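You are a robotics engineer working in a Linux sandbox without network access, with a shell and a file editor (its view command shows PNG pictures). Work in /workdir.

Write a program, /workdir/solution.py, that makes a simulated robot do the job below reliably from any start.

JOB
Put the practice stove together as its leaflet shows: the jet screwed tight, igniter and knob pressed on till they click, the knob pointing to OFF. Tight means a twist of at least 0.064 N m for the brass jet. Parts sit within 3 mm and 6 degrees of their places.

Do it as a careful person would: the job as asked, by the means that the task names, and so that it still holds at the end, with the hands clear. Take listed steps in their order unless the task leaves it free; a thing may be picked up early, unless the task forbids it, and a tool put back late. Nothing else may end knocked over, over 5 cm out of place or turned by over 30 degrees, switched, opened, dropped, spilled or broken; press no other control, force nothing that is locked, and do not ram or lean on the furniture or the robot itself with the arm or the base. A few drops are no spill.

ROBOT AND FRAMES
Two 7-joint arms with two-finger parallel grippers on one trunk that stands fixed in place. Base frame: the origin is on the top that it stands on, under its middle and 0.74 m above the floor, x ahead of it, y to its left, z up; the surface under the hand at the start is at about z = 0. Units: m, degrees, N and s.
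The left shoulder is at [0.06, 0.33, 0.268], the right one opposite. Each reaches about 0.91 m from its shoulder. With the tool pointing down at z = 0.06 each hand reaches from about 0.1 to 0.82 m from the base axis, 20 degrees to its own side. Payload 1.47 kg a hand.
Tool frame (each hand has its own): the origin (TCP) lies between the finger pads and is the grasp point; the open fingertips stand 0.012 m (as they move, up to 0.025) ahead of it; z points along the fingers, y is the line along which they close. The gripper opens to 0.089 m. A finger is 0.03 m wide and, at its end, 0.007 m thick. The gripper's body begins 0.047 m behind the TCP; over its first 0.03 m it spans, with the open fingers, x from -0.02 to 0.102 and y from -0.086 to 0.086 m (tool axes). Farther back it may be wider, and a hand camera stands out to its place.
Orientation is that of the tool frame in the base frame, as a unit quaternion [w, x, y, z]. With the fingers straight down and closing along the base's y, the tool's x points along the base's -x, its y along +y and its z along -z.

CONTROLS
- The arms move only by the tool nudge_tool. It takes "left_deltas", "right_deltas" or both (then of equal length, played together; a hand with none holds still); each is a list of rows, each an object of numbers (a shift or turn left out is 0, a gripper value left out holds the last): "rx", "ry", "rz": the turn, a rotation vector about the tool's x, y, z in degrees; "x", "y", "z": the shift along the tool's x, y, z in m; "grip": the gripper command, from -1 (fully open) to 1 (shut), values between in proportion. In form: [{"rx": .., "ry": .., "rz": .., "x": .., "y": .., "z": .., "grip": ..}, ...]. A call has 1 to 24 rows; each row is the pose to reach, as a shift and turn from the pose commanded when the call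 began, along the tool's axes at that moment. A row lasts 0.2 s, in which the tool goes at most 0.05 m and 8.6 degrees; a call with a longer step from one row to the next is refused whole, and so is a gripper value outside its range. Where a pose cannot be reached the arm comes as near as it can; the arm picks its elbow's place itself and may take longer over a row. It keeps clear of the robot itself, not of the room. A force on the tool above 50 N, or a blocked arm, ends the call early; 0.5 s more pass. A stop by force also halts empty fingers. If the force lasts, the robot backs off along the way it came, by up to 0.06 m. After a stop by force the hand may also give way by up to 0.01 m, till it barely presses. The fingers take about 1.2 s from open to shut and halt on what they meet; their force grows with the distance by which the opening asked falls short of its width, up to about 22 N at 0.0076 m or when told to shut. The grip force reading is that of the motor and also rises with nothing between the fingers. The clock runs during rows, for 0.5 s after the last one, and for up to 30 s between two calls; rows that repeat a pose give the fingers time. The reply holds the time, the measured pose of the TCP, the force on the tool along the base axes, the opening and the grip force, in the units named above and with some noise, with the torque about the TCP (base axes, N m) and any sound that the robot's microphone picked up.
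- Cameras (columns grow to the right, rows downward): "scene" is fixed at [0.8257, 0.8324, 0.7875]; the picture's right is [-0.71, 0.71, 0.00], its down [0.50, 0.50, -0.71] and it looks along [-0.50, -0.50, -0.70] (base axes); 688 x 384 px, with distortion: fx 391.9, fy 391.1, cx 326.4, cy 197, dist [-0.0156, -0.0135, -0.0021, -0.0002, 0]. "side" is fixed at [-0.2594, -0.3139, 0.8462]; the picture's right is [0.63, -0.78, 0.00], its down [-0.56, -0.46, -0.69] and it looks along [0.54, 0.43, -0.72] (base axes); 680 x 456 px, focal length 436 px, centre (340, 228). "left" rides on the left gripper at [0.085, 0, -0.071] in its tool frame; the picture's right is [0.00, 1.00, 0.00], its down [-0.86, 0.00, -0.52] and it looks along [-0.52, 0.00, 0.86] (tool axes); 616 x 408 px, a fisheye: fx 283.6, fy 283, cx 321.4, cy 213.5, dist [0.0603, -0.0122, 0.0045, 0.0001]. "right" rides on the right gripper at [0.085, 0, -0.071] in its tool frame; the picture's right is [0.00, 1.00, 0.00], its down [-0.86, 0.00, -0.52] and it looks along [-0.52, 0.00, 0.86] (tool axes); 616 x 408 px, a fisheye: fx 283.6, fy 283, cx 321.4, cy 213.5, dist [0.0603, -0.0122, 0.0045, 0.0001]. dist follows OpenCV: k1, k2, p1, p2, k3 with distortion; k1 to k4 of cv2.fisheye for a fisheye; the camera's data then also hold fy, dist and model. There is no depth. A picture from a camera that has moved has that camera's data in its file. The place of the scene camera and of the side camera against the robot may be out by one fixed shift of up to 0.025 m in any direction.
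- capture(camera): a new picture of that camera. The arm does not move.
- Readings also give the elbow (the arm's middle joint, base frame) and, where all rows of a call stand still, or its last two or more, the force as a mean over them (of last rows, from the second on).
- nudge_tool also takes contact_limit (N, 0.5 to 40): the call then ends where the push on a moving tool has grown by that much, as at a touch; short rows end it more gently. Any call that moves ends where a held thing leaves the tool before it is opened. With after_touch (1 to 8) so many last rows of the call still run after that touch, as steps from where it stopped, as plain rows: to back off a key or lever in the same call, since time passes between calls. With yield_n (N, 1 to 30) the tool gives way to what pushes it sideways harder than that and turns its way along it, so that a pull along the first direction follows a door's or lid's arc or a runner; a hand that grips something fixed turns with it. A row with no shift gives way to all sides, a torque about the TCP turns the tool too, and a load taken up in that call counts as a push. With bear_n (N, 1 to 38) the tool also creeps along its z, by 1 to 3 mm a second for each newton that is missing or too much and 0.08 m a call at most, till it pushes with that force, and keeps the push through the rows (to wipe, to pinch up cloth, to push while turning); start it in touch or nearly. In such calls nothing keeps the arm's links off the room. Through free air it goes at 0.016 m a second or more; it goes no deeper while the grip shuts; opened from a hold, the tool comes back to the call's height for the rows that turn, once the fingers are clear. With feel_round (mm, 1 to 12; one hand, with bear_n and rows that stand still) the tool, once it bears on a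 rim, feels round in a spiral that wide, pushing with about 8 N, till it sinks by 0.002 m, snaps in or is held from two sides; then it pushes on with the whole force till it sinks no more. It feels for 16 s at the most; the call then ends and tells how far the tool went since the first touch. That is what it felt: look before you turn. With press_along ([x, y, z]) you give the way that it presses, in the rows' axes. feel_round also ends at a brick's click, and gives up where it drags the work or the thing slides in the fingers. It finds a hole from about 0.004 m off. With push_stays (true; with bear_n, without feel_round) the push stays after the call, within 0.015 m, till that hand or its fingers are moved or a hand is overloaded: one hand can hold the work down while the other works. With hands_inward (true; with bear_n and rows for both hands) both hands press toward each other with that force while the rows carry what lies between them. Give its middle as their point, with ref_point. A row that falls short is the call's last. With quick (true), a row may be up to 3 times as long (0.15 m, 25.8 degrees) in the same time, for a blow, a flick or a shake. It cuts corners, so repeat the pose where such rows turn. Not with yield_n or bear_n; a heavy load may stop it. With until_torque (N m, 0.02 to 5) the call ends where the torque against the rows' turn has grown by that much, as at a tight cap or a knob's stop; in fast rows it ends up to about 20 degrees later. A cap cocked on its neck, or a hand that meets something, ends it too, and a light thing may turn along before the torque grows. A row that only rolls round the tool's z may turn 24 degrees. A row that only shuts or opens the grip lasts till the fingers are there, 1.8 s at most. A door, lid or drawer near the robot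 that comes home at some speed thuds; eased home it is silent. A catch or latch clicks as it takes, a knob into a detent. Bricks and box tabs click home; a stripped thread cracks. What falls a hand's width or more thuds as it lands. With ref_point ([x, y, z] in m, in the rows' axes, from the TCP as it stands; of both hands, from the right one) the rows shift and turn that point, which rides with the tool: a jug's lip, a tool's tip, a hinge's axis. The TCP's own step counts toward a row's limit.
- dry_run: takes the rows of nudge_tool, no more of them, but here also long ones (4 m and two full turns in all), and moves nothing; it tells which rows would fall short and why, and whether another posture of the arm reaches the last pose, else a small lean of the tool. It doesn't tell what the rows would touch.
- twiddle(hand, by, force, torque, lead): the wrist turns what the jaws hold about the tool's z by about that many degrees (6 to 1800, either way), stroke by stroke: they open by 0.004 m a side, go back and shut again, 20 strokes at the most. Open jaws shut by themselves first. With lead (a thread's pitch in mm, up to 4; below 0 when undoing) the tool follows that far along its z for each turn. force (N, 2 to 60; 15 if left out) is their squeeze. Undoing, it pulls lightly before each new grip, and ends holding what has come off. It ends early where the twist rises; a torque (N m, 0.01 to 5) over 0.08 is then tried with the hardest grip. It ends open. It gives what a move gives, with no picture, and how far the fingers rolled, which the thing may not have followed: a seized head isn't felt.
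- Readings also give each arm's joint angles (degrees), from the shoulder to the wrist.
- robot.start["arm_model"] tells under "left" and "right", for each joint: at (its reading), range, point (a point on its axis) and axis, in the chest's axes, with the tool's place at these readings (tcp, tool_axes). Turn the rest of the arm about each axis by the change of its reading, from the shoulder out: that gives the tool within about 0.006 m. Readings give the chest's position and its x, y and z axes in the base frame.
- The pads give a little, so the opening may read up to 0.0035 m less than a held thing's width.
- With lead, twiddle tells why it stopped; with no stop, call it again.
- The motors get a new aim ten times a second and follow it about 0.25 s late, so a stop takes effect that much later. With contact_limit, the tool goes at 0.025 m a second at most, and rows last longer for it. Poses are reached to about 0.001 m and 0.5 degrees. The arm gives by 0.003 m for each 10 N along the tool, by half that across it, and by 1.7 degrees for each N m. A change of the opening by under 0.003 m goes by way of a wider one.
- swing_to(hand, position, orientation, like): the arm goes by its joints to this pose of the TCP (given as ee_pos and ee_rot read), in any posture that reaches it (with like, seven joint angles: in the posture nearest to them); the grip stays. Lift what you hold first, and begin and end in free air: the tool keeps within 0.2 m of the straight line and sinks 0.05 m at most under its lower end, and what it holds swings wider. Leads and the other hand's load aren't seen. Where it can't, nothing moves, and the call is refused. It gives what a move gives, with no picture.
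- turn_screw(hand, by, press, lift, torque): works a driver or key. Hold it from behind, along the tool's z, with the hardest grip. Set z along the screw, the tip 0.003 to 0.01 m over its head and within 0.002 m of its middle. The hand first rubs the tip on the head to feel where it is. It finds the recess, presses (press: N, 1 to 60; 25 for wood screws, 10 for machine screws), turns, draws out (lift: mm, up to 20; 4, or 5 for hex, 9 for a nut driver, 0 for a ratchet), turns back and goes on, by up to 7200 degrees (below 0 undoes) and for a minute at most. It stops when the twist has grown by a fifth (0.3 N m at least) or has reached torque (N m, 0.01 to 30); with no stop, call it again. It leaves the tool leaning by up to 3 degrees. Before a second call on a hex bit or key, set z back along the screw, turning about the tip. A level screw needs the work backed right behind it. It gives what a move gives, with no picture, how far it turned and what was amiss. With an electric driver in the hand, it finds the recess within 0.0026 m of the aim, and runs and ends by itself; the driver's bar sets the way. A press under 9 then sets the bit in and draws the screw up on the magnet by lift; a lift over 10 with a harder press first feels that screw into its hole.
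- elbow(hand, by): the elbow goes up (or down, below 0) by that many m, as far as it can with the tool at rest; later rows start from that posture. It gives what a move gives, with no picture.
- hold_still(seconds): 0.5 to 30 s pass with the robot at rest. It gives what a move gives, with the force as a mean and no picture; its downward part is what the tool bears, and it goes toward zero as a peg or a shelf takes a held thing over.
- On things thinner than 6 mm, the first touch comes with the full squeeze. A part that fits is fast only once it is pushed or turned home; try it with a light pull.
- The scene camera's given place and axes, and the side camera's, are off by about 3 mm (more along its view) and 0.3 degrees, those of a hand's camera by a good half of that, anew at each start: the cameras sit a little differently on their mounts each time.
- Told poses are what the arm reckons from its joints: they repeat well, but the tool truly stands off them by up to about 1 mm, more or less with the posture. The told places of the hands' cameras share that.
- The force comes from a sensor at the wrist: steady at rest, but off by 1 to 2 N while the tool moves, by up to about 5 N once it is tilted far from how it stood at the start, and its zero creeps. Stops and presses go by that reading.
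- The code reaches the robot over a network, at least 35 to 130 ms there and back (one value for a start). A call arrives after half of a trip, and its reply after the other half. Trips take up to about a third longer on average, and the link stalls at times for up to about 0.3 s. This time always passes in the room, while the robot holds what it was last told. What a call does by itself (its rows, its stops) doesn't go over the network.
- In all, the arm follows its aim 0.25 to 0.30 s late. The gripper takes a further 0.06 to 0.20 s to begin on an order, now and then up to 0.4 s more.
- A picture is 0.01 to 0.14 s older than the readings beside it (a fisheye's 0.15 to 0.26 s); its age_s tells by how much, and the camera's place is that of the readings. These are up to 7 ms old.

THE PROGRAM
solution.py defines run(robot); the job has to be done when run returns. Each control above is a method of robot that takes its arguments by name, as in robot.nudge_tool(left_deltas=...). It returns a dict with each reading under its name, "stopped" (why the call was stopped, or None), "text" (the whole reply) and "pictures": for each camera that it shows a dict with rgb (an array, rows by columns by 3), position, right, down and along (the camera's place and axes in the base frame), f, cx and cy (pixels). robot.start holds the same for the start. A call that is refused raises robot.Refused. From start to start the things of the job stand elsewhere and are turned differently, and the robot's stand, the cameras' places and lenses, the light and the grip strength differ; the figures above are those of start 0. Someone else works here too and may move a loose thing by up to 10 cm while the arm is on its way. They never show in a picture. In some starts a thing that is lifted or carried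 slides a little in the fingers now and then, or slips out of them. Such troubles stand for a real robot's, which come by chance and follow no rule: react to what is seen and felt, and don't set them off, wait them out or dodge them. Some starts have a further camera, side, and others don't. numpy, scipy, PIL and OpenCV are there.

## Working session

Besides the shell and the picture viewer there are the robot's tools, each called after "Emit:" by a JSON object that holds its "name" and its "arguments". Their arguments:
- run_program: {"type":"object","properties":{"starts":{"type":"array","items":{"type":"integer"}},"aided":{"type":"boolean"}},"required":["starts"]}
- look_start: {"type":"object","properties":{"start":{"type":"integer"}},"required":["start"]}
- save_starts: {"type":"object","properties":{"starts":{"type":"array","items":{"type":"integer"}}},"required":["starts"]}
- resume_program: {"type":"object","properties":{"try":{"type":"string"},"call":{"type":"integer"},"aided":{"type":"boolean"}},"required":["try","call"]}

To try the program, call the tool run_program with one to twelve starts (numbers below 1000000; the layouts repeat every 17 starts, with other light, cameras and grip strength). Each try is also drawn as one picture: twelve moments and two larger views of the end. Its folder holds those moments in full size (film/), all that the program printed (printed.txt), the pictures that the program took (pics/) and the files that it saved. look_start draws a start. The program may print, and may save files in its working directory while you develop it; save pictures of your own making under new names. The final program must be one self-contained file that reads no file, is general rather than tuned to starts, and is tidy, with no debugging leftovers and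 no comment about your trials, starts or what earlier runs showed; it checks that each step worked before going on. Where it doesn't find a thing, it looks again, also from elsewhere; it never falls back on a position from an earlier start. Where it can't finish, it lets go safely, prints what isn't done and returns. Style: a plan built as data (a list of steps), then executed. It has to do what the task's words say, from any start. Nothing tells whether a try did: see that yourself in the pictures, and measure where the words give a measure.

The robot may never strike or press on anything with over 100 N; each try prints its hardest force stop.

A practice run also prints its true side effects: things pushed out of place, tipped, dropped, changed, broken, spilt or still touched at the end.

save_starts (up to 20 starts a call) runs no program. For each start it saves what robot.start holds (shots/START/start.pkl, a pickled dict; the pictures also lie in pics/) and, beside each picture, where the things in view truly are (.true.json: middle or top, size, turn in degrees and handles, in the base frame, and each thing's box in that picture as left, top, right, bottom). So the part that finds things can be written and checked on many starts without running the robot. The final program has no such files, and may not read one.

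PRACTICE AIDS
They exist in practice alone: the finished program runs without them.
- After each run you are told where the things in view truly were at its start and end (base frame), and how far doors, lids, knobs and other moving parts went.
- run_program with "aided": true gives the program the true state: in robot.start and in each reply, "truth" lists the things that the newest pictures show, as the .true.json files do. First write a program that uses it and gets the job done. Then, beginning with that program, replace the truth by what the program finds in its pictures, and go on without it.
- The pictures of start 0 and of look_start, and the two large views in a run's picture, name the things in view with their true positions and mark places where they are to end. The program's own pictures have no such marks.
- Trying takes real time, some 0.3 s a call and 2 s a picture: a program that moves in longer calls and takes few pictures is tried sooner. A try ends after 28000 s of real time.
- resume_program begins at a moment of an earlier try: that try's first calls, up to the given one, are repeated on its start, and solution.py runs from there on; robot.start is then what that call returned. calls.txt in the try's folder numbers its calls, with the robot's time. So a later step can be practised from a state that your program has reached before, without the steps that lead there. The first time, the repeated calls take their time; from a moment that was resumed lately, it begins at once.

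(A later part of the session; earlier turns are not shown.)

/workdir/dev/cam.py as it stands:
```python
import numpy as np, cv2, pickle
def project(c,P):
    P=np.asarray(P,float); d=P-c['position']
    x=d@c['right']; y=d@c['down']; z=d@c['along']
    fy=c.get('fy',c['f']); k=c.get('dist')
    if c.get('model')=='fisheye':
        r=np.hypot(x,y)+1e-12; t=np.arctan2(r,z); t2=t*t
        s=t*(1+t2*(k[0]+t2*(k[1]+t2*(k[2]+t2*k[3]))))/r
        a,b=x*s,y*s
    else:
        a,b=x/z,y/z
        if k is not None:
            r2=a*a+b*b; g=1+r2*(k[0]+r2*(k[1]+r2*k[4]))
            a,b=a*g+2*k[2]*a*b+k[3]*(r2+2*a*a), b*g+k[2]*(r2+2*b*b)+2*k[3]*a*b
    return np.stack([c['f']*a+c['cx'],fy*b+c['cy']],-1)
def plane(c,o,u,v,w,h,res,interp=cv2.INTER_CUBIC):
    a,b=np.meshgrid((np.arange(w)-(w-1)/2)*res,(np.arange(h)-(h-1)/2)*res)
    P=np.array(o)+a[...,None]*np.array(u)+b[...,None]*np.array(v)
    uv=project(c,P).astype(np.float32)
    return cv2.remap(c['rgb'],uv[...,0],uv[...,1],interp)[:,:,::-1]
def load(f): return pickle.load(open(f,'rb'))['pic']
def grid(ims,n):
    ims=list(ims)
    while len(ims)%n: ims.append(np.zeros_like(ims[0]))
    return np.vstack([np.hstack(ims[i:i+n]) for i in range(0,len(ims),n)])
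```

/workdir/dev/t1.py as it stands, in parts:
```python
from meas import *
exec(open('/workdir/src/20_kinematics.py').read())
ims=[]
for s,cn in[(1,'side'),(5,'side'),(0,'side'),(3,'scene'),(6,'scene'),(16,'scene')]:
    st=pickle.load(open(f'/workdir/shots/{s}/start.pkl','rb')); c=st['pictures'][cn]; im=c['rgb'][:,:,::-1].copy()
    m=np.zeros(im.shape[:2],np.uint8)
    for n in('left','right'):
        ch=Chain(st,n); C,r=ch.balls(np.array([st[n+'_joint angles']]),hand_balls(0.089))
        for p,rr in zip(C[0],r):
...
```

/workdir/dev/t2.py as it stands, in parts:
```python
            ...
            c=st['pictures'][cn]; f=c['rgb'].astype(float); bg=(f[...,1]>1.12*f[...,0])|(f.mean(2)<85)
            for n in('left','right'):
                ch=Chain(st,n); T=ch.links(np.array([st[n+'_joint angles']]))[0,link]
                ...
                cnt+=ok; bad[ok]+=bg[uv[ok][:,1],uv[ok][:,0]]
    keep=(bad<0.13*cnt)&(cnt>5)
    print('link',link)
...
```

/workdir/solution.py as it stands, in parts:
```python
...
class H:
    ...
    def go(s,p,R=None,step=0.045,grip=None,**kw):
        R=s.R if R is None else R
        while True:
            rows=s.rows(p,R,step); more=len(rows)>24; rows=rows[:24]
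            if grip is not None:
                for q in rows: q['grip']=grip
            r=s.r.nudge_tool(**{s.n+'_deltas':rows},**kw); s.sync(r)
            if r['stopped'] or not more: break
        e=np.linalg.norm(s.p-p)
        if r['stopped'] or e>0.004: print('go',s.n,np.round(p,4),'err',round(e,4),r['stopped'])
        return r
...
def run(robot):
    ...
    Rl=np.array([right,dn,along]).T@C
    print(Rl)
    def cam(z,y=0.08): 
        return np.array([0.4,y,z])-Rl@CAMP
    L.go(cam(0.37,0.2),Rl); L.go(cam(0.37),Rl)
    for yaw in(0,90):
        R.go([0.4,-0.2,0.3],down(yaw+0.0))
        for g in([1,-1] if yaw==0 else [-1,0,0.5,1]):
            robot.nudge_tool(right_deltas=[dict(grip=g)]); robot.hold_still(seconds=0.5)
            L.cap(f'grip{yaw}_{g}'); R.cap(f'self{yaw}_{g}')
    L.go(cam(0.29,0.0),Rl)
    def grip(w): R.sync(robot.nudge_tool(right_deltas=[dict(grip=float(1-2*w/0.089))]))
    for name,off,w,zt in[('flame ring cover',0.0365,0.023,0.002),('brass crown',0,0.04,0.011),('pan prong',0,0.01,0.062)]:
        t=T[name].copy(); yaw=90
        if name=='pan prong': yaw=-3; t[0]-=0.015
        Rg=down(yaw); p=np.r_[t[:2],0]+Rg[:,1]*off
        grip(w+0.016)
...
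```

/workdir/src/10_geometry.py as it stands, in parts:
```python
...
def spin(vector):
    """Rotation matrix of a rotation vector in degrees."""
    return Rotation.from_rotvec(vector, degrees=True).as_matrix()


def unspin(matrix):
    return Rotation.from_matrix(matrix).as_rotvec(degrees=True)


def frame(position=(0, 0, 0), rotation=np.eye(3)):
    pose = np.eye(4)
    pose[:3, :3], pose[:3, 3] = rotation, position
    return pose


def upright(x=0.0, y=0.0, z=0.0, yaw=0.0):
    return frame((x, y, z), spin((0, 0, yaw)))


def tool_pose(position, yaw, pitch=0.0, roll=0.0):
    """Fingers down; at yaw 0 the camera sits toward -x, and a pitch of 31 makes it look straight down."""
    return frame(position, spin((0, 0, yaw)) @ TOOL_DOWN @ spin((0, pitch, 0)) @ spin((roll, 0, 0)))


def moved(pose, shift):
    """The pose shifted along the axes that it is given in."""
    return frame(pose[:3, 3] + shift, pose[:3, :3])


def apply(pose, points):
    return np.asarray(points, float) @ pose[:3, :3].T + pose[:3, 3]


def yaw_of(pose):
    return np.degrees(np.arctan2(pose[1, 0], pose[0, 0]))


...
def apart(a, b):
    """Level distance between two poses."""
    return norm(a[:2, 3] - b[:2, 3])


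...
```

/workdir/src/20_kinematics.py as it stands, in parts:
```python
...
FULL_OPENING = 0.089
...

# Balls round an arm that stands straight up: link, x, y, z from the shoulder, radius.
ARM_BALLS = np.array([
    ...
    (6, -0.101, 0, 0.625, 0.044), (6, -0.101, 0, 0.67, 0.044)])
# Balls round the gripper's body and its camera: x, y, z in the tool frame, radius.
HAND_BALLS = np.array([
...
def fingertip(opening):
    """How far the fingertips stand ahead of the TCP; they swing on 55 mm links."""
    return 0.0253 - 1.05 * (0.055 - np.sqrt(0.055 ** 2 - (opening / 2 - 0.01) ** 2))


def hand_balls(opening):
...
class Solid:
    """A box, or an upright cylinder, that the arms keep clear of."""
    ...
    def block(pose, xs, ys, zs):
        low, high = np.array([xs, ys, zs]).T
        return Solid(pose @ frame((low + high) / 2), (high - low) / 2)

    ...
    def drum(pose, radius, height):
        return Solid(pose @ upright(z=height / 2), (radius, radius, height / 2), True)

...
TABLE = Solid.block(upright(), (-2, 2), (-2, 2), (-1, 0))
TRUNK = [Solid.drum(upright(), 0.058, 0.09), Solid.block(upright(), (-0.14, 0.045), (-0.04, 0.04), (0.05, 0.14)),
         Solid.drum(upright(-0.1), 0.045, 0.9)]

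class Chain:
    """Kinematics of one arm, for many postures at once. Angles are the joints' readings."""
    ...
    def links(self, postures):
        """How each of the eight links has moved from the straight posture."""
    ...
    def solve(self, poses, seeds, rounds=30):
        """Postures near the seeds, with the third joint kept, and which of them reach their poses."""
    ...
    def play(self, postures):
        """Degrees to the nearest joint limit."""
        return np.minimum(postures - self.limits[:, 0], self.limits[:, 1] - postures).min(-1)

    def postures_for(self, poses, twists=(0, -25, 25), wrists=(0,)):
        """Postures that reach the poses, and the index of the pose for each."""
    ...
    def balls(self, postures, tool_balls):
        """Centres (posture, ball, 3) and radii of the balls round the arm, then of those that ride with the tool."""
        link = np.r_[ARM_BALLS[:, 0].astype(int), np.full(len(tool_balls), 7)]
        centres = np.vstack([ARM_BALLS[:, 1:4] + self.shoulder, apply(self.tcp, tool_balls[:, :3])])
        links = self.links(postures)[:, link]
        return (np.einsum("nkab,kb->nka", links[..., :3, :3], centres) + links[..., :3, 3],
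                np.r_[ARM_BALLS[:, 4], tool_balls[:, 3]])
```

```bash
cd /workdir/dev; sed -i "s/for n in('left','right'):/for n in('right',):/; s/0.13\*cnt/0.1*cnt/" t2.py; python3 t2.py 2>/dev/null > /tmp/r.txt; sed -i "s/for n in('right',):/for n in('left',):/" t2.py; python3 t2.py 2>/dev/null > /tmp/l.txt; paste /tmp/r.txt /tmp/l.txt
```

```text
link 0	link 0
  z -0.260 x -0.048 0.040 y -0.040 0.056	  z -0.260 x -0.048 0.032 y -0.032 0.056
  z -0.228 x -0.080 0.056 y -0.048 0.064	  z -0.228 x -0.072 0.048 y -0.048 0.056
  z -0.196 x -0.048 0.040 y -0.048 0.072	  z -0.196 x -0.080 0.040 y -0.040 0.048
  z -0.164 x -0.040 0.040 y -0.048 0.072	  z -0.164 x -0.064 0.048 y -0.040 0.040
  z -0.132 x -0.040 0.048 y -0.064 0.064	  z -0.132 x -0.064 0.040 y -0.048 0.040
link 1	link 1
  z -0.110 x -0.048 0.040 y -0.048 0.048	  z -0.110 x -0.048 0.032 y -0.048 0.048
  z -0.078 x -0.048 0.032 y -0.048 0.048	  z -0.078 x -0.056 0.040 y -0.048 0.048
  z -0.046 x -0.048 0.048 y -0.048 0.048	  z -0.046 x -0.080 0.040 y -0.088 0.056
  z -0.014 x -0.056 0.048 y -0.048 0.112	  z -0.014 x -0.088 0.040 y -0.104 0.056
  z 0.018 x -0.072 0.048 y -0.056 0.112	  z 0.018 x -0.072 0.048 y -0.112 0.056
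  z 0.050 x -0.088 0.040 y -0.040 0.112	  z 0.050 x -0.104 0.048 y -0.112 0.040
link 2	link 2
  z -0.070 x -0.096 -0.016 y -0.040 0.040	  z -0.070 x -0.080 0.000 y -0.032 0.048
  z -0.038 x -0.088 0.032 y -0.048 0.032	  z -0.038 x -0.120 0.024 y -0.072 0.048
  z -0.006 x -0.080 0.048 y -0.048 0.104	  z -0.006 x -0.088 0.048 y -0.112 0.056
  z 0.026 x -0.056 0.064 y -0.048 0.112	  z 0.026 x -0.088 0.064 y -0.120 0.056
  z 0.058 x -0.032 0.072 y -0.016 0.112	  z 0.058 x -0.080 0.080 y -0.112 0.040
  z 0.090 x -0.056 0.064 y -0.040 0.112	  z 0.090 x -0.080 0.080 y -0.112 0.040
  z 0.122 x -0.024 0.088 y -0.040 0.112	  z 0.122 x -0.064 0.080 y -0.112 0.040
  z 0.154 x -0.032 0.080 y -0.040 0.104	  z 0.154 x -0.048 0.072 y -0.104 0.040
  z 0.186 x -0.032 0.056 y -0.040 0.040	  z 0.186 x -0.040 0.096 y -0.056 0.088
link 3	link 3
  z 0.180 x -0.032 0.056 y -0.056 0.048	  z 0.180 x -0.040 0.048 y -0.072 0.056
  z 0.212 x -0.032 0.112 y -0.112 0.048	  z 0.212 x -0.048 0.104 y -0.056 0.096
  z 0.244 x -0.032 0.104 y -0.096 0.056	  z 0.244 x -0.048 0.120 y -0.056 0.104
  z 0.276 x -0.024 0.160 y -0.112 0.064	  z 0.276 x -0.032 0.088 y -0.064 0.088
  z 0.308 x -0.016 0.160 y -0.104 0.064	  z 0.308 x -0.016 0.152 y -0.064 0.112
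  z 0.340 x 0.024 0.160 y -0.104 0.064	  z 0.340 x 0.032 0.160 y -0.056 0.104
link 4	link 4
  z 0.252 x 0.008 0.136 y -0.104 0.056	  z 0.220 x 0.096 0.144 y -0.040 0.024
  z 0.284 x -0.008 0.160 y -0.104 0.064	  z 0.252 x 0.024 0.160 y -0.064 0.080
  z 0.316 x -0.160 0.160 y -0.104 0.056	  z 0.284 x -0.032 0.160 y -0.064 0.104
  z 0.348 x -0.160 0.160 y -0.120 0.064	  z 0.316 x -0.088 0.160 y -0.048 0.104
  z 0.380 x -0.088 0.104 y -0.104 0.072	  z 0.348 x -0.096 0.160 y -0.056 0.112
  z 0.412 x -0.080 0.008 y -0.080 0.072	  z 0.380 x -0.112 0.032 y -0.056 0.104
  z 0.444 x -0.080 0.000 y -0.040 0.040	  z 0.412 x -0.096 0.008 y -0.048 0.088
link 5	  z 0.444 x -0.096 0.000 y -0.040 0.040
  z 0.450 x -0.096 0.008 y -0.040 0.056	link 5
  z 0.482 x -0.112 0.008 y -0.048 0.048	  z 0.450 x -0.096 0.000 y -0.040 0.040
  z 0.514 x -0.072 0.000 y -0.064 -0.008	  z 0.482 x -0.096 0.000 y -0.040 0.040
  z 0.546 x -0.080 0.040 y -0.104 -0.032	  z 0.514 x -0.088 0.000 y 0.008 0.056
  z 0.578 x -0.080 0.000 y -0.088 -0.040	  z 0.546 x -0.072 -0.008 y 0.056 0.080
  z 0.610 x -0.104 0.016 y -0.088 0.056	  z 0.578 x -0.072 -0.008 y 0.064 0.080
  z 0.642 x -0.096 0.072 y -0.088 0.056	  z 0.610 x -0.104 0.000 y -0.056 0.080
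  z 0.674 x -0.096 0.080 y -0.048 0.048	  z 0.642 x -0.120 0.008 y -0.056 0.080
link 6	  z 0.674 x -0.112 0.048 y -0.056 0.040
  z 0.570 x -0.112 0.160 y -0.064 0.048	link 6
  z 0.602 x -0.128 0.160 y -0.080 0.056	  z 0.570 x -0.112 0.160 y -0.048 0.072
  z 0.634 x -0.136 0.160 y -0.088 0.056	  z 0.602 x -0.128 0.160 y -0.048 0.080
  z 0.666 x -0.136 0.120 y -0.088 0.048	  z 0.634 x -0.136 0.128 y -0.056 0.080
  z 0.698 x -0.136 0.144 y -0.080 0.040	  z 0.666 x -0.136 0.000 y -0.064 0.048
	  z 0.698 x -0.128 -0.064 y -0.064 0.040
```

```bash
cd /workdir; python3 - <<'EOF'
s=open('src/20_kinematics.py').read()
a=s.index('# Balls round an arm'); b=s.index('# Balls round the gripper')
s=s[:a]+'''# Balls round the right arm as it stands straight up: link, x, y, z from the shoulder, radius. The left mirrors it.
ARM_BALLS = np.array([
    (0, 0, 0, -0.27, 0.064), (0, -0.06, 0, -0.24, 0.035), (0, 0, 0, -0.22, 0.05), (0, 0, 0, -0.19, 0.05),
    (0, 0, 0, -0.16, 0.05), (0, 0, 0, -0.13, 0.05), (1, 0, 0, -0.1, 0.05), (1, 0, 0, -0.07, 0.05),
    (1, 0, 0, -0.035, 0.052), (1, 0, 0, 0, 0.054), (2, 0, 0.06, 0, 0.058), (2, 0, 0.065, 0.06, 0.052),
    (2, 0, 0.055, 0.11, 0.055), (2, 0, 0, 0.12, 0.05), (2, 0, 0, 0.175, 0.05), (3, 0.015, -0.01, 0.235, 0.056),
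    (3, 0.0525, 0.005, 0.293, 0.056), (4, 0.0525, -0.055, 0.293, 0.055), (4, 0.01, -0.055, 0.345, 0.055),
    (4, -0.025, -0.02, 0.39, 0.056), (4, -0.025, 0, 0.44, 0.046), (5, -0.025, -0.005, 0.49, 0.045),
    (5, -0.025, -0.05, 0.535, 0.04), (5, -0.025, -0.06, 0.585, 0.038), (5, -0.025, -0.05, 0.635, 0.042),
    (6, -0.03, 0, 0.635, 0.046), (6, -0.07, 0, 0.64, 0.046), (6, -0.101, 0, 0.625, 0.044),
    (6, -0.101, 0, 0.67, 0.044)])
'''+s[b:]
s=s.replace("centres = np.vstack([ARM_BALLS[:, 1:4] + self.shoulder, apply(self.tcp, tool_balls[:, :3])])",
"centres = np.vstack([ARM_BALLS[:, 1:4] * (1, self.sense, 1) + self.shoulder,\n                             apply(self.tcp, tool_balls[:, :3])])")
s=s.replace("Solid.drum(upright(), 0.058, 0.09), Solid.block(upright(), (-0.14, 0.045), (-0.04, 0.04), (0.05, 0.14)),","Solid.drum(upright(), 0.054, 0.09), Solid.block(upright(), (-0.12, 0.045), (-0.035, 0.035), (0.05, 0.16)),")
open('src/20_kinematics.py','w').write(s)
EOF
cat > src/40_motion.py <<'EOF'
# ---------------------------------------------------------------- moving the arms

NO_BALLS = np.zeros((0, 4))
LOWER_ARM = np.flatnonzero(ARM_BALLS[:, 0] <= 2)
FIRST_MOVING = np.flatnonzero(ARM_BALLS[:, 0] >= 2)[0]
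FIRST_OUTER = np.flatnonzero(ARM_BALLS[:, 0] >= 5)[0]


class Trouble(Exception):
    """Something went wrong that another attempt may mend."""


class Dropped(Trouble):
    """The held part has left the fingers."""


class Rig:
    """The robot, its newest readings and the things that its arms must keep clear of."""

    def __init__(self, robot):
        self.robot = robot
        self.now = dict(robot.start)
        self.solids = {}
        self.arms = [Arm(self, "left"), Arm(self, "right")]

    def call(self, control, **arguments):
        reply = getattr(self.robot, control)(**arguments)
        self.now.update(reply)
        return reply

    def obstacles(self, without=()):
        return [solid for name, group in self.solids.items() if name not in without for solid in group]


class Arm:
    def __init__(self, rig, name):
        self.rig, self.name = rig, name
        self.chain = Chain(rig.robot.start, name)
        self.mount_error = np.eye(4)
        self.load = NO_BALLS
        self.side = np.sign(self.chain.shoulder[1])
        self.rest = np.array([-35.0, -35, 0, 135, 0, 80, -90])

    def reading(self, name):
        return np.array(self.rig.now[f"{self.name}_{name}"], float)

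    @property
    def other(self):
        return next(arm for arm in self.rig.arms if arm is not self)

    @property
    def posture(self):
        return self.reading("joint angles")

    @property
    def opening(self):
        return float(np.clip(self.reading("opening"), 0, FULL_OPENING))

    @property
    def pose(self):
        return frame(self.reading("ee_pos"), Rotation.from_quat(np.roll(self.reading("ee_rot"), -1)).as_matrix())

    def tool_balls(self, opening=None, load=None):
        return np.vstack([hand_balls(self.opening if opening is None else opening),
                          self.load if load is None else load])

    def clearance(self, postures, tool_balls, obstacles, other_posture=None):
        """For each posture, the least gap to the obstacles and to the robot itself."""
        centres, radii = self.chain.balls(postures, tool_balls)
        others, other_radii = self.other.chain.balls(
            np.array([self.other.posture if other_posture is None else other_posture]), self.other.tool_balls())
        gaps = np.full(len(postures), np.inf)

        def between(first, first_radii, second, second_radii):
            squares = ((first ** 2).sum(-1)[:, :, None] + (second ** 2).sum(-1)[:, None]
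                       - 2 * first @ second.transpose(0, 2, 1))
            return (np.sqrt(np.maximum(squares, 0)) - first_radii[:, None] - second_radii).min((1, 2))

        moving, moving_radii = centres[:, FIRST_MOVING:], radii[FIRST_MOVING:]
        for solid in [TABLE, *TRUNK, *obstacles]:
            gap = solid.distance(moving) - moving_radii
            if solid is TABLE:
                gap = np.where(moving_radii < 0.009, gap + 0.03, gap)
            gaps = np.minimum(gaps, gap.min(1))
        gaps = np.minimum(gaps, between(moving, moving_radii, others, other_radii) - 0.005)
        return np.minimum(gaps, between(centres[:, FIRST_OUTER:], radii[FIRST_OUTER:],
                                        centres[:, LOWER_ARM], radii[LOWER_ARM]) - 0.005)

    def awkwardness(self, postures):
        """Plain postures, with the elbow up and no joint near its limit, cost least."""
        near_limit = np.maximum(0, 1 - self.chain.play(postures) / 8) + np.maximum(0, np.abs(postures[:, 6]) - 135) / 25
        return (np.abs(postures[:, 2]) / 80 + np.abs(postures[:, 4]) / 120 + near_limit
                + np.maximum(0, 55 - postures[:, 3]) / 30)

    def options(self, poses, tool_balls, obstacles, back_off=0.0, thorough=False):
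        """Clear postures for the poses, best first, as (cost, index of the pose, posture).

        With back_off, the way up from the pose must be clear as well; the posture is that of its upper end."""
        kinds = ((0, -25, 25, -55, 55), (0, 90, -90, 170)) if thorough else ((0, -25, 25), (0,))
        postures, index = self.chain.postures_for(poses, *kinds)
        gap, cost = np.full(len(index), np.inf), np.zeros(len(index))
        for rise in np.linspace(0, back_off, 1 + int(np.ceil(back_off / 0.04))):
            if not len(index):
                return []
            raised = np.array([moved(poses[number], rise * UP) for number in index])
            postures, good = self.chain.solve(raised, postures, rounds=6)
            gap = np.minimum(gap, self.clearance(postures, tool_balls, obstacles, self.other.rest))
            cost = np.maximum(cost, self.awkwardness(postures))
            good &= gap > 0.002
            postures, index, gap, cost = postures[good], index[good], gap[good], cost[good]
        cost += 2 * np.maximum(0, 1 - gap / 0.025) ** 2
        return [(cost[number], index[number], postures[number]) for number in np.argsort(cost)]

    def detours(self, start, goal):
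        """Postures worth passing through: over both ends, and round the shoulder at a safe height."""
        poses = [moved(self.chain.pose(end), rise * UP) for end in (start, goal) for rise in (0.05, 0.12, 0.22)]
        raised, good = self.chain.solve(np.array(poses), np.repeat([start, goal], 3, axis=0), rounds=12)
        ring = [(bearing, lean, 0, bend, 0, 180 - lean - bend, roll)
                for bearing in np.linspace(start[0], goal[0], 3) for lean, bend in ((-45, 140), (-15, 110))
                for roll in (start[6], goal[6])]
        return np.vstack([raised[good], ring])

    def route(self, goal):
        """The shortest clear way by the joints to a posture, as a list of postures; None if there is none."""
        start, balls, obstacles = self.posture, self.tool_balls(), self.rig.obstacles()
        nodes = np.vstack([start, goal, self.detours(start, goal)])
        room = self.clearance(nodes, balls, obstacles)
        room[2:] = np.inf
        weights = (1, 1.5, 1, 1, 0.7, 0.7, 0.2)
        lengths = norm((nodes[:, None] - nodes) * weights, axis=2) + 8
        checked = set()
        while True:
            distance, before = dijkstra(lengths, indices=0, return_predecessors=True)
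            if not np.isfinite(distance[1]):
                return None
            path = [1]
            while path[0] != 0:
                path.insert(0, before[path[0]])
            for a, b in set(zip(path, path[1:])) - checked:
                steps = np.linspace(nodes[a], nodes[b], 3 + int(np.abs(nodes[a] - nodes[b]).max() / 2.5))
                tcp = (self.chain.links(steps)[:, -1] @ self.chain.tcp)[:, :3, 3]
                needed = np.minimum.reduce([np.full(len(steps), 0.025),
                                            room[a] - 0.002 + 0.15 * norm(tcp - tcp[0], axis=1),
                                            room[b] - 0.002 + 0.15 * norm(tcp - tcp[-1], axis=1)])
                checked.add((a, b))
                if (self.clearance(steps, balls, obstacles) < needed).any():
                    lengths[a, b] = np.inf
            if np.isfinite(lengths[path[:-1], path[1:]]).all():
                return list(nodes[path[1:]])

    def check(self, reply):
        if reply["stopped"] and "left the tool" in reply["stopped"]:
            raise Dropped("the part slipped out of the fingers")
        return reply

    def travel(self, goal):
        """Goes to a posture through free air; False if no way is found."""
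        if np.abs(self.posture - goal).max() < 1.5 and apart(self.pose, self.chain.pose(goal)) < 0.001:
            return True
        way = self.route(goal)
        if way is None:
            return False
        for node in way:
            start = self.posture
            pieces = 1 + int(np.abs(node - start)[:6].max() / 45)
            for posture in np.linspace(start, node, pieces + 1)[1:]:
                pose = self.chain.pose(posture)
                try:
                    reply = self.rig.call("swing_to", hand=self.name, position=pose[:3, 3].tolist(),
                                          orientation=np.roll(Rotation.from_matrix(pose[:3, :3]).as_quat(), 1).tolist(),
                                          like=posture.tolist())
                except self.rig.robot.Refused:
                    return False
                if self.check(reply)["stopped"]:
                    raise Trouble(f"the {self.name} arm was stopped on its way: {reply['stopped']}")
        return True

    def park(self):
        if np.abs(self.posture - self.rest).max() > 5 and not self.travel(self.rest):
            raise Trouble(f"the {self.name} arm finds no way to its rest")

    def go_to_any(self, poses, back_off=0.0):
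        """Goes to the handiest of the poses; returns it, or None."""
        self.other.park()
        for thorough in (False, True):
            options = self.options(poses, self.tool_balls(), self.rig.obstacles(), back_off, thorough)
            options.sort(key=lambda option: option[0] + np.abs(option[2] - self.posture).max() / 150)
            for _, number, posture in options[:5]:
                if self.travel(posture):
                    return poses[number]
        return None

    def rows_to(self, pose, step):
        change = inv(self.pose) @ pose
        change = np.r_[change[:3, 3], unspin(change[:3, :3])]
        count = int(np.ceil(max(norm(change[:3]) / step, norm(change[3:]) / 8, 0.01)))
        count = min(count, 24)
        return [dict(zip(("x", "y", "z", "rx", "ry", "rz"), (change * row / count).tolist()))
                for row in range(1, count + 1)]

    def nudge(self, rows, **how):
        return self.check(self.rig.call("nudge_tool", **{f"{self.name}_deltas": rows}, **how))

    def move(self, pose, step=0.02, **how):
        """Moves the tool in a straight line; True if it met something."""
        return bool(self.nudge(self.rows_to(pose, step), **how)["stopped"])

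    def settle(self, pose):
        """Moves to a pose nearby as exactly as the arm can."""
        for _ in range(3):
            self.move(pose)
            miss = inv(self.pose) @ pose
            if norm(miss[:3, 3]) < 0.00025 and norm(unspin(miss[:3, :3])) < 0.3:
                return
        if norm(miss[:3, 3]) > 0.002:
            raise Trouble(f"the {self.name} arm does not reach its aim")

    def set_opening(self, opening):
        self.nudge([{"grip": float(np.clip(1 - 2 * opening / FULL_OPENING, -1, 1))}])

    def force(self):
        """Mean force on the tool at rest."""
        self.rig.call("hold_still", seconds=0.5)
        return self.reading("mean force")

    def look(self):
        self.rig.call("hold_still", seconds=0.5)
        return View(self.rig.call("capture", camera=self.name)["pictures"][self.name], self)


EOF
cat > dev/build.sh <<'EOF'
#!/bin/bash
# usage: build.sh extra files...
cd /workdir; cat src/[0-9]*.py "$@" > solution.py; python3 -c "import ast;ast.parse(open('/workdir/solution.py').read())"
EOF
chmod +x dev/build.sh
cat > src/30_camera.py <<'EOF'
# ---------------------------------------------------------------- pictures

CAMERA_MOUNT = frame((0.085, 0, -0.071), np.array([[0, 1, 0], [-0.8555, 0, -0.5178], [-0.5178, 0, 0.8555]]).T)


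def camera_aimed(target, distance, yaw, pitch):
    """The tool pose whose camera looks at a point from this distance."""
    pose = tool_pose((0, 0, 0), yaw, pitch)
    return moved(pose, target - apply(pose @ CAMERA_MOUNT, (0, 0, distance)))


class View:
    def __init__(self, picture, arm):
        self.picture = picture


EOF
cat > dev/x_survey.py <<'EOF'
import pickle,time
np.set_printoptions(precision=4,suppress=True,linewidth=200)
def save(tag,arm,v):
    pickle.dump(dict(pic=v.picture,r={k:x for k,x in arm.rig.now.items() if k!='pictures'},arm=arm.name),open(tag+'.pkl','wb'))
def run(robot):
    rig=Rig(robot)
    rig.solids['unknown']=[Solid.block(upright(),(0.4,1),(-1,1),(0,0.28)),Solid.block(upright(),(-1,1),(-1,1),(0,0.0))]
    rig.solids['unknown']=rig.solids['unknown'][:1]
    rows={a.name+'_deltas':[dict(z=-float(max(0,0.36-a.pose[2,3]))*k/3) for k in(1,2,3)] for a in rig.arms}
    rig.call('nudge_tool',**rows)
    for arm in rig.arms:
        for k,(x,y) in enumerate([(0.22,0.58),(0.5,0.45),(0.46,0.15),(0.22,0.1)]):
            t=time.time()
            z=0.46 if x>0.3 else 0.42
            p=arm.go_to_any([camera_aimed(np.array([x,y*arm.side,0]),z,yaw,31) for yaw in range(0,360,30)])
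            print(arm.name,k,None if p is None else round(yaw_of(p)),arm.posture,round(time.time()-t,1),rig.now['clock'])
            save(f'sv_{arm.name}{k}',arm,arm.look())
EOF
dev/build.sh dev/x_survey.py; cd dev; python3 t1.py
```

```text
34 0.01613926887512207
[[  38.  -15.    0.  156.   -0.   39. -142.]
 [  14.  -16.   25.  156.   11.   39. -120.]
 [  61.  -16.  -25.  156.  -11.   39.  -45.]
 [  38.  -15.    0.  156.   -0.   39.    8.]
 [  14.  -16.   25.  156.   11.   39.   30.]
 [  61.  -16.  -25.  156.  -11.   39.  105.]
 [  38.  -15.    0.  156.   -0.   39.  158.]]
34 0.031258344650268555
[[  61.   20.    0.  113.    0.   47. -120.]
 [  37.   22.   25.  113.  -12.   48. -141.]
 [  61.   20.    0.  113.    0.   47.  120.]
 [  37.   22.   25.  113.  -12.   48.   99.]
 [  84.   22.  -25.  113.   12.   48.   22.]
 [  61.   20.    0.  113.    0.   47.  -30.]
 [  37.   22.   25.  113.  -12.   48.  -51.]]
```

Emit:
{"name": "run_program", "arguments": {"starts": [1], "aided": true}}

```text
start 1: the program ran to its end; ended at 38 s after 32 calls; force stops 0; side effects: none; picture: runs/006_start1/film.png
truly, at the start (base frame, m): drip ring middle [0.431, 0.489, 0.007], turned -44.0 degrees; burner cup middle [0.207, 0.36, 0.018], turned 1.0 degrees; brass flame ring middle [0.124, 0.52, 0.009], turned -132.0 degrees; flame ring cover middle [0.167, -0.245, 0.006], turned -89.0 degrees; brass crown middle [0.023, -0.204, 0.011], turned 80.0 degrees; crown cap middle [0.135, -0.405, 0.007], turned 91.0 degrees; pan prong middle [0.42, -0.199, 0.044], turned 173.0 degrees; pan prong middle [0.414, -0.249, 0.044], turned 173.0 degrees; pan prong middle [0.408, -0.298, 0.044], turned 173.0 degrees; pan prong middle [0.403, -0.348, 0.044],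 turned 173.0 degrees; brass jet middle [-0.004, 0.238, 0.008], turned 53.0 degrees; spark igniter middle [0.35, 0.268, 0.017], turned 172.0 degrees; stove knob middle [0.286, -0.205, 0.014], turned -49.0 degrees; stove leaflet middle [0.504, 0.094, 0.133], turned -92.0 degrees; prong holder middle [0.405, -0.273, 0.018], turned -97.0 degrees; practice stove middle [0.22, 0.074, 0.047], turned -90.0 degrees
truly, at the end (base frame, m): drip ring middle [0.431, 0.489, 0.007], turned -44.0 degrees; burner cup middle [0.207, 0.36, 0.018], turned 1.0 degrees; brass flame ring middle [0.124, 0.52, 0.009], turned -132.0 degrees; flame ring cover middle [0.167, -0.245, 0.006], turned -89.0 degrees; brass crown middle [0.023, -0.204, 0.011], turned 80.0 degrees; crown cap middle [0.135, -0.405, 0.007], turned 91.0 degrees; pan prong middle [0.42, -0.199, 0.044], turned 173.0 degrees; pan prong middle [0.414, -0.249, 0.044], turned 173.0 degrees; pan prong middle [0.408, -0.298, 0.044], turned 173.0 degrees; pan prong middle [0.403, -0.348, 0.044], turned 173.0 degrees; brass jet middle [-0.004, 0.238, 0.008], turned 53.0 degrees; spark igniter middle [0.35, 0.268, 0.017], turned 172.0 degrees; stove knob middle [0.286, -0.205, 0.014], turned -49.0 degrees; practice stove middle [0.22, 0.074, 0.047], turned -90.0 degrees; prong holder middle [0.405, -0.273, 0.018], turned -97.0 degrees; stove leaflet middle [0.504, 0.094, 0.133], turned -92.0 degrees
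left 0 0 [-50.4 -54.3 -26.1 147.8   8.1  71.5 -70.4] 7.9 10.3
left 1 0 [-20.9 -32.6   0.2 137.   14.3  47.5 -27.6] 1.0 13.2
left 2 -30 [ 21.5 -38.1   0.5 141.4   5.9  45.9 -11. ] 1.4 16.1
left 3 -60 [ 49.4 -79.2   0.5 162.9   6.3  65.8 -11.5] 1.4 18.9
right 0 0 [-53.1 -53.2 -24.2 147.8  10.4  71.7 -72.4] 5.0 25.5
right 1 0 [-20.8 -33.   -0.1 137.3  14.2  47.3 -27.8] 1.5 29.1
right 2 30 [ 22.  -37.8  -0.1 141.1   5.9  46.1 -11.3] 1.6 32.8
right 3 60 [ 49.3 -79.2   0.3 163.    6.5  65.7 -11.5] 1.9 36.4
```

```bash
cd /workdir/runs/006_start1; python3 -c "
import sys; sys.path.insert(0,'/workdir/dev')
from cam import *
ims=[load(f'sv_{a}{k}.pkl')['rgb'][:,:,::-1] for a in ('left','right') for k in range(4)]
cv2.imwrite('/workdir/v/a.png',cv2.resize(grid(ims,4),None,fx=0.8,fy=0.8,interpolation=cv2.INTER_AREA))
"
```

```text
(no output)
```

View /workdir/v/a.png

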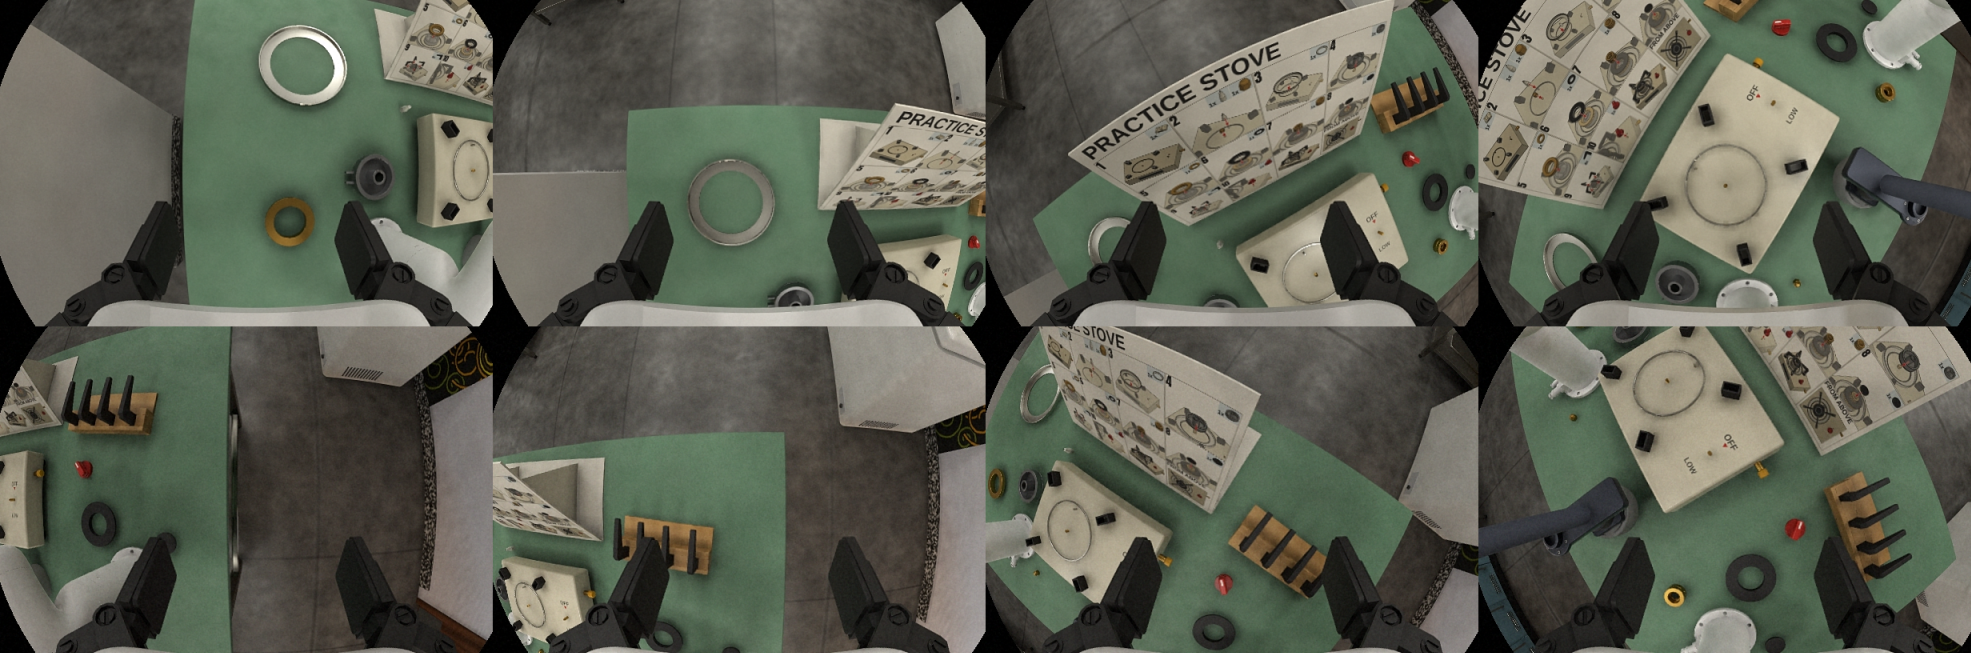

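```bash
cd /workdir; python3 -c "
import sys; sys.path.insert(0,'/workdir/dev')
from cam import *
ims=[]
for s,c in [(1,'scene'),(2,'scene'),(7,'scene'),(8,'side'),(9,'side'),(10,'side'),(11,'side'),(12,'side'),(13,'side'),(14,'side'),(15,'scene'),(16,'side')]:
    im=cv2.resize(cv2.imread(f'shots/{s}/pics/000_{c}.png'),(480,300),interpolation=cv2.INTER_AREA); cv2.putText(im,str(s),(5,20),0,0.7,(0,255,255),2); ims.append(im)
a=grid(ims,4); ims=[]
for s in(0,1,7,14):
    st=pickle.load(open(f'shots/{s}/start.pkl','rb')); c=st['pictures']['left']
    im=plane(c,[0.3,0.3,0],[0,-1,0],[-1,0,0],480,400,0.003).copy()
    for y in(0.6,0.7,0.8,0.9): x=int(239.5-(y-.3)/.003); cv2.line(im,(x,0),(x,400),(0,0,255))
    ims.append(im)
cv2.imwrite('v/a.png',np.vstack([a,grid(ims,4)]))
"
```

```text
(no output)
```

View /workdir/v/a.png

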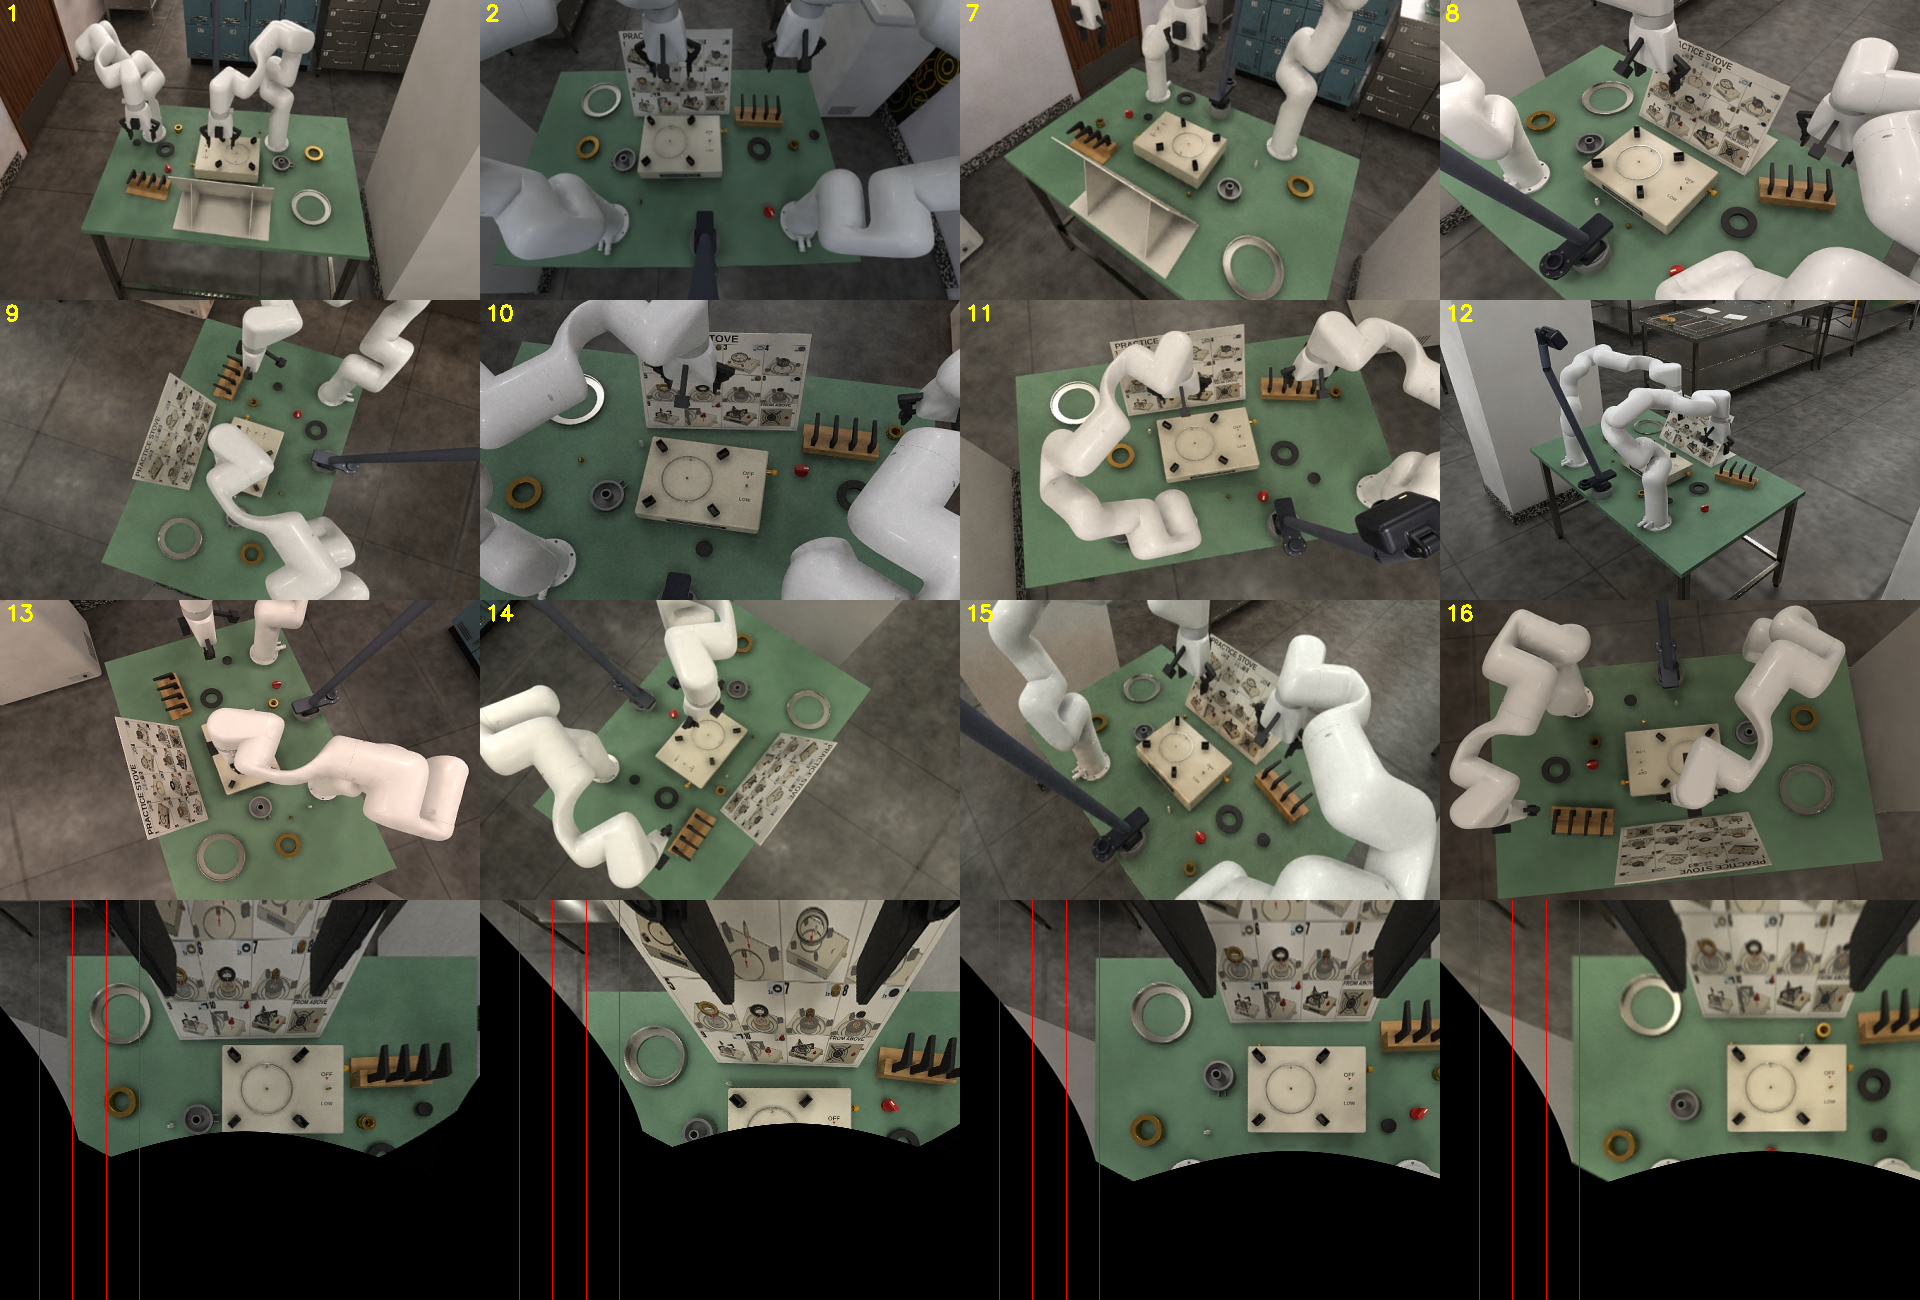

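```bash
cd /workdir; sed -i 's/Solid.drum(upright(-0.1), 0.045, 0.9)/Solid.drum(upright(-0.085), 0.06, 0.9)/' src/20_kinematics.py
cat > dev/x_common.py <<'EOF'
import pickle,time
np.set_printoptions(precision=4,suppress=True,linewidth=200)
def save(tag,arm,v):
    pickle.dump(dict(pic=v.picture,r={k:x for k,x in arm.rig.now.items() if k!='pictures'},arm=arm.name),open(tag+'.pkl','wb'))
def truth_world(rig):
    T={}
    for t in rig.now['truth']:
        n=t['name']
        while n in T: n+='+'
        p=upright(*t['centre'][:2],0,t['yaw']); sx,sy,sz=t['size']
        if n=='burner cup': p=p@upright(0,-0.007,0,90)
        if n=='practice stove': p=p@upright(-0.056,0,0.07,90)
        T[n]=p
        if n=='stove leaflet':
            p=p@upright(0,-0.0965,0,90)
            rig.solids[n]=[Solid.block(p@frame((0,0,0),spin((0,27,0))),(0,0.15),(-0.21,0.21),(0,0.3))]
        elif n=='practice stove': rig.solids[n]=[Solid.block(p,(-.112,.112),(-.196,.112),(-.07,0))]
        elif sx==sy or n=='burner cup': rig.solids[n]=[Solid.drum(p,sx/2,sz)]
        else: rig.solids[n]=[Solid.block(p,(-sx/2,sx/2),(-sy/2,sy/2),t['foot_top_z'])]
    return T
def rise(rig):
    rows={a.name+'_deltas':[dict(z=-float(max(0,0.36-a.pose[2,3]))*k/3) for k in(1,2,3)] for a in rig.arms}
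    rig.call('nudge_tool',**rows)
EOF
cat > dev/x_parts.py <<'EOF'
def run(robot):
    rig=Rig(robot); L,R=rig.arms; T=truth_world(rig); rise(rig)
    G={'brass jet':(0,0.014,0.003),'spark igniter':(0,0.013,0.008),'drip ring':(0.0878,0.003,0.005),'burner cup':(0,0.027,0.018),'brass flame ring':(0.038,0.016,0.008),
       'flame ring cover':(0.0365,0.023,0.004),'brass crown':(0,0.04,0.012),'crown cap':(0,0.043,0.004),'stove knob':(0,0.012,0.012),'pan prong':(0,0.01,0.062)}
    for n,(off,w,zt) in G.items():
        tag=n.replace(' ','_'); P=T[n]; arm=L if P[1,3]>-0.05 else R
        try:
            arm.set_opening(0.089)
            for k,(d,pitch,yaws) in enumerate([(0.17,31,range(0,360,30)),(0.2,-35,range(0,360,15))]):
                if arm.go_to_any([camera_aimed(P[:3,3]+[0,0,0.015 if 'prong' not in n else 0.05],d,y,pitch) for y in yaws]) is not None: save(f'{tag}_v{k}',arm,arm.look())
            sol=rig.solids.pop(n); arm.set_opening(w+0.014)
            yaws=range(0,360,30) if n not in('stove knob','pan prong') else (0,180)
            gs=[P@upright(-0.0 if 'prong' not in n else 0.027,0,0,y)@tool_pose((0,off,zt+fingertip(w)),0) for y in yaws]
            g=arm.go_to_any(gs,0.08)
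            if g is None: print(n,'no grasp'); continue
            arm.settle(moved(g,0.06*UP)); save(f'{tag}_pre',arm,arm.look())
            arm.move(moved(g,0.02*UP)); print(n,'hit',arm.move(g,step=0.004,contact_limit=5),(inv(g)@arm.pose)[:3,3]); arm.settle(g); f0=arm.force(); save(f'{tag}_down',arm,arm.look())
            arm.set_opening(0); f1=arm.force(); print('  grip',arm.opening,arm.reading('gripper_force'),f0,f1)
            arm.move(moved(g,0.02*UP),step=0.005); arm.move(moved(g,0.14*UP)); print('  lifted',arm.opening,arm.force()-f0,arm.reading('torque'))
            save(f'{tag}_held',arm,arm.look())
            o=arm.other; back=arm.posture
            show=arm.go_to_any([tool_pose((0.33,0.12*arm.side,0.3),y*arm.side) for y in (-90,)])
            for k,y in enumerate((0,90)):
                if k: arm.move(show@upright(yaw=-90*arm.side)); 
                tgt=arm.pose[:3,3]-[0,0,0.025]
                opts=o.options([camera_aimed(tgt,d,90*arm.side+dy,-64) for d in(0.19,) for dy in(0,20,-20,40,-40)],o.tool_balls(),rig.obstacles(),0,True) if k==0 else []
                for c,i,q in opts:
                    if o.clearance(q[None],o.tool_balls(),rig.obstacles())[0]>0.005 and o.travel(q): break
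                save(f'{tag}_side{k}',o,o.look())
            o.park(); arm.travel(back); arm.move(moved(g,0.02*UP)); arm.move(g,step=0.004,contact_limit=4); arm.set_opening(w+0.014); arm.move(moved(g,0.14*UP)); rig.solids[n]=sol
        except Trouble as e:
            print(n,'trouble',e,rig.now['clock']); arm.set_opening(0.06); arm.move(moved(arm.pose,0.1*UP)); arm.other.park()
EOF
dev/build.sh dev/x_common.py dev/x_parts.py
```

```text
(no output)
```

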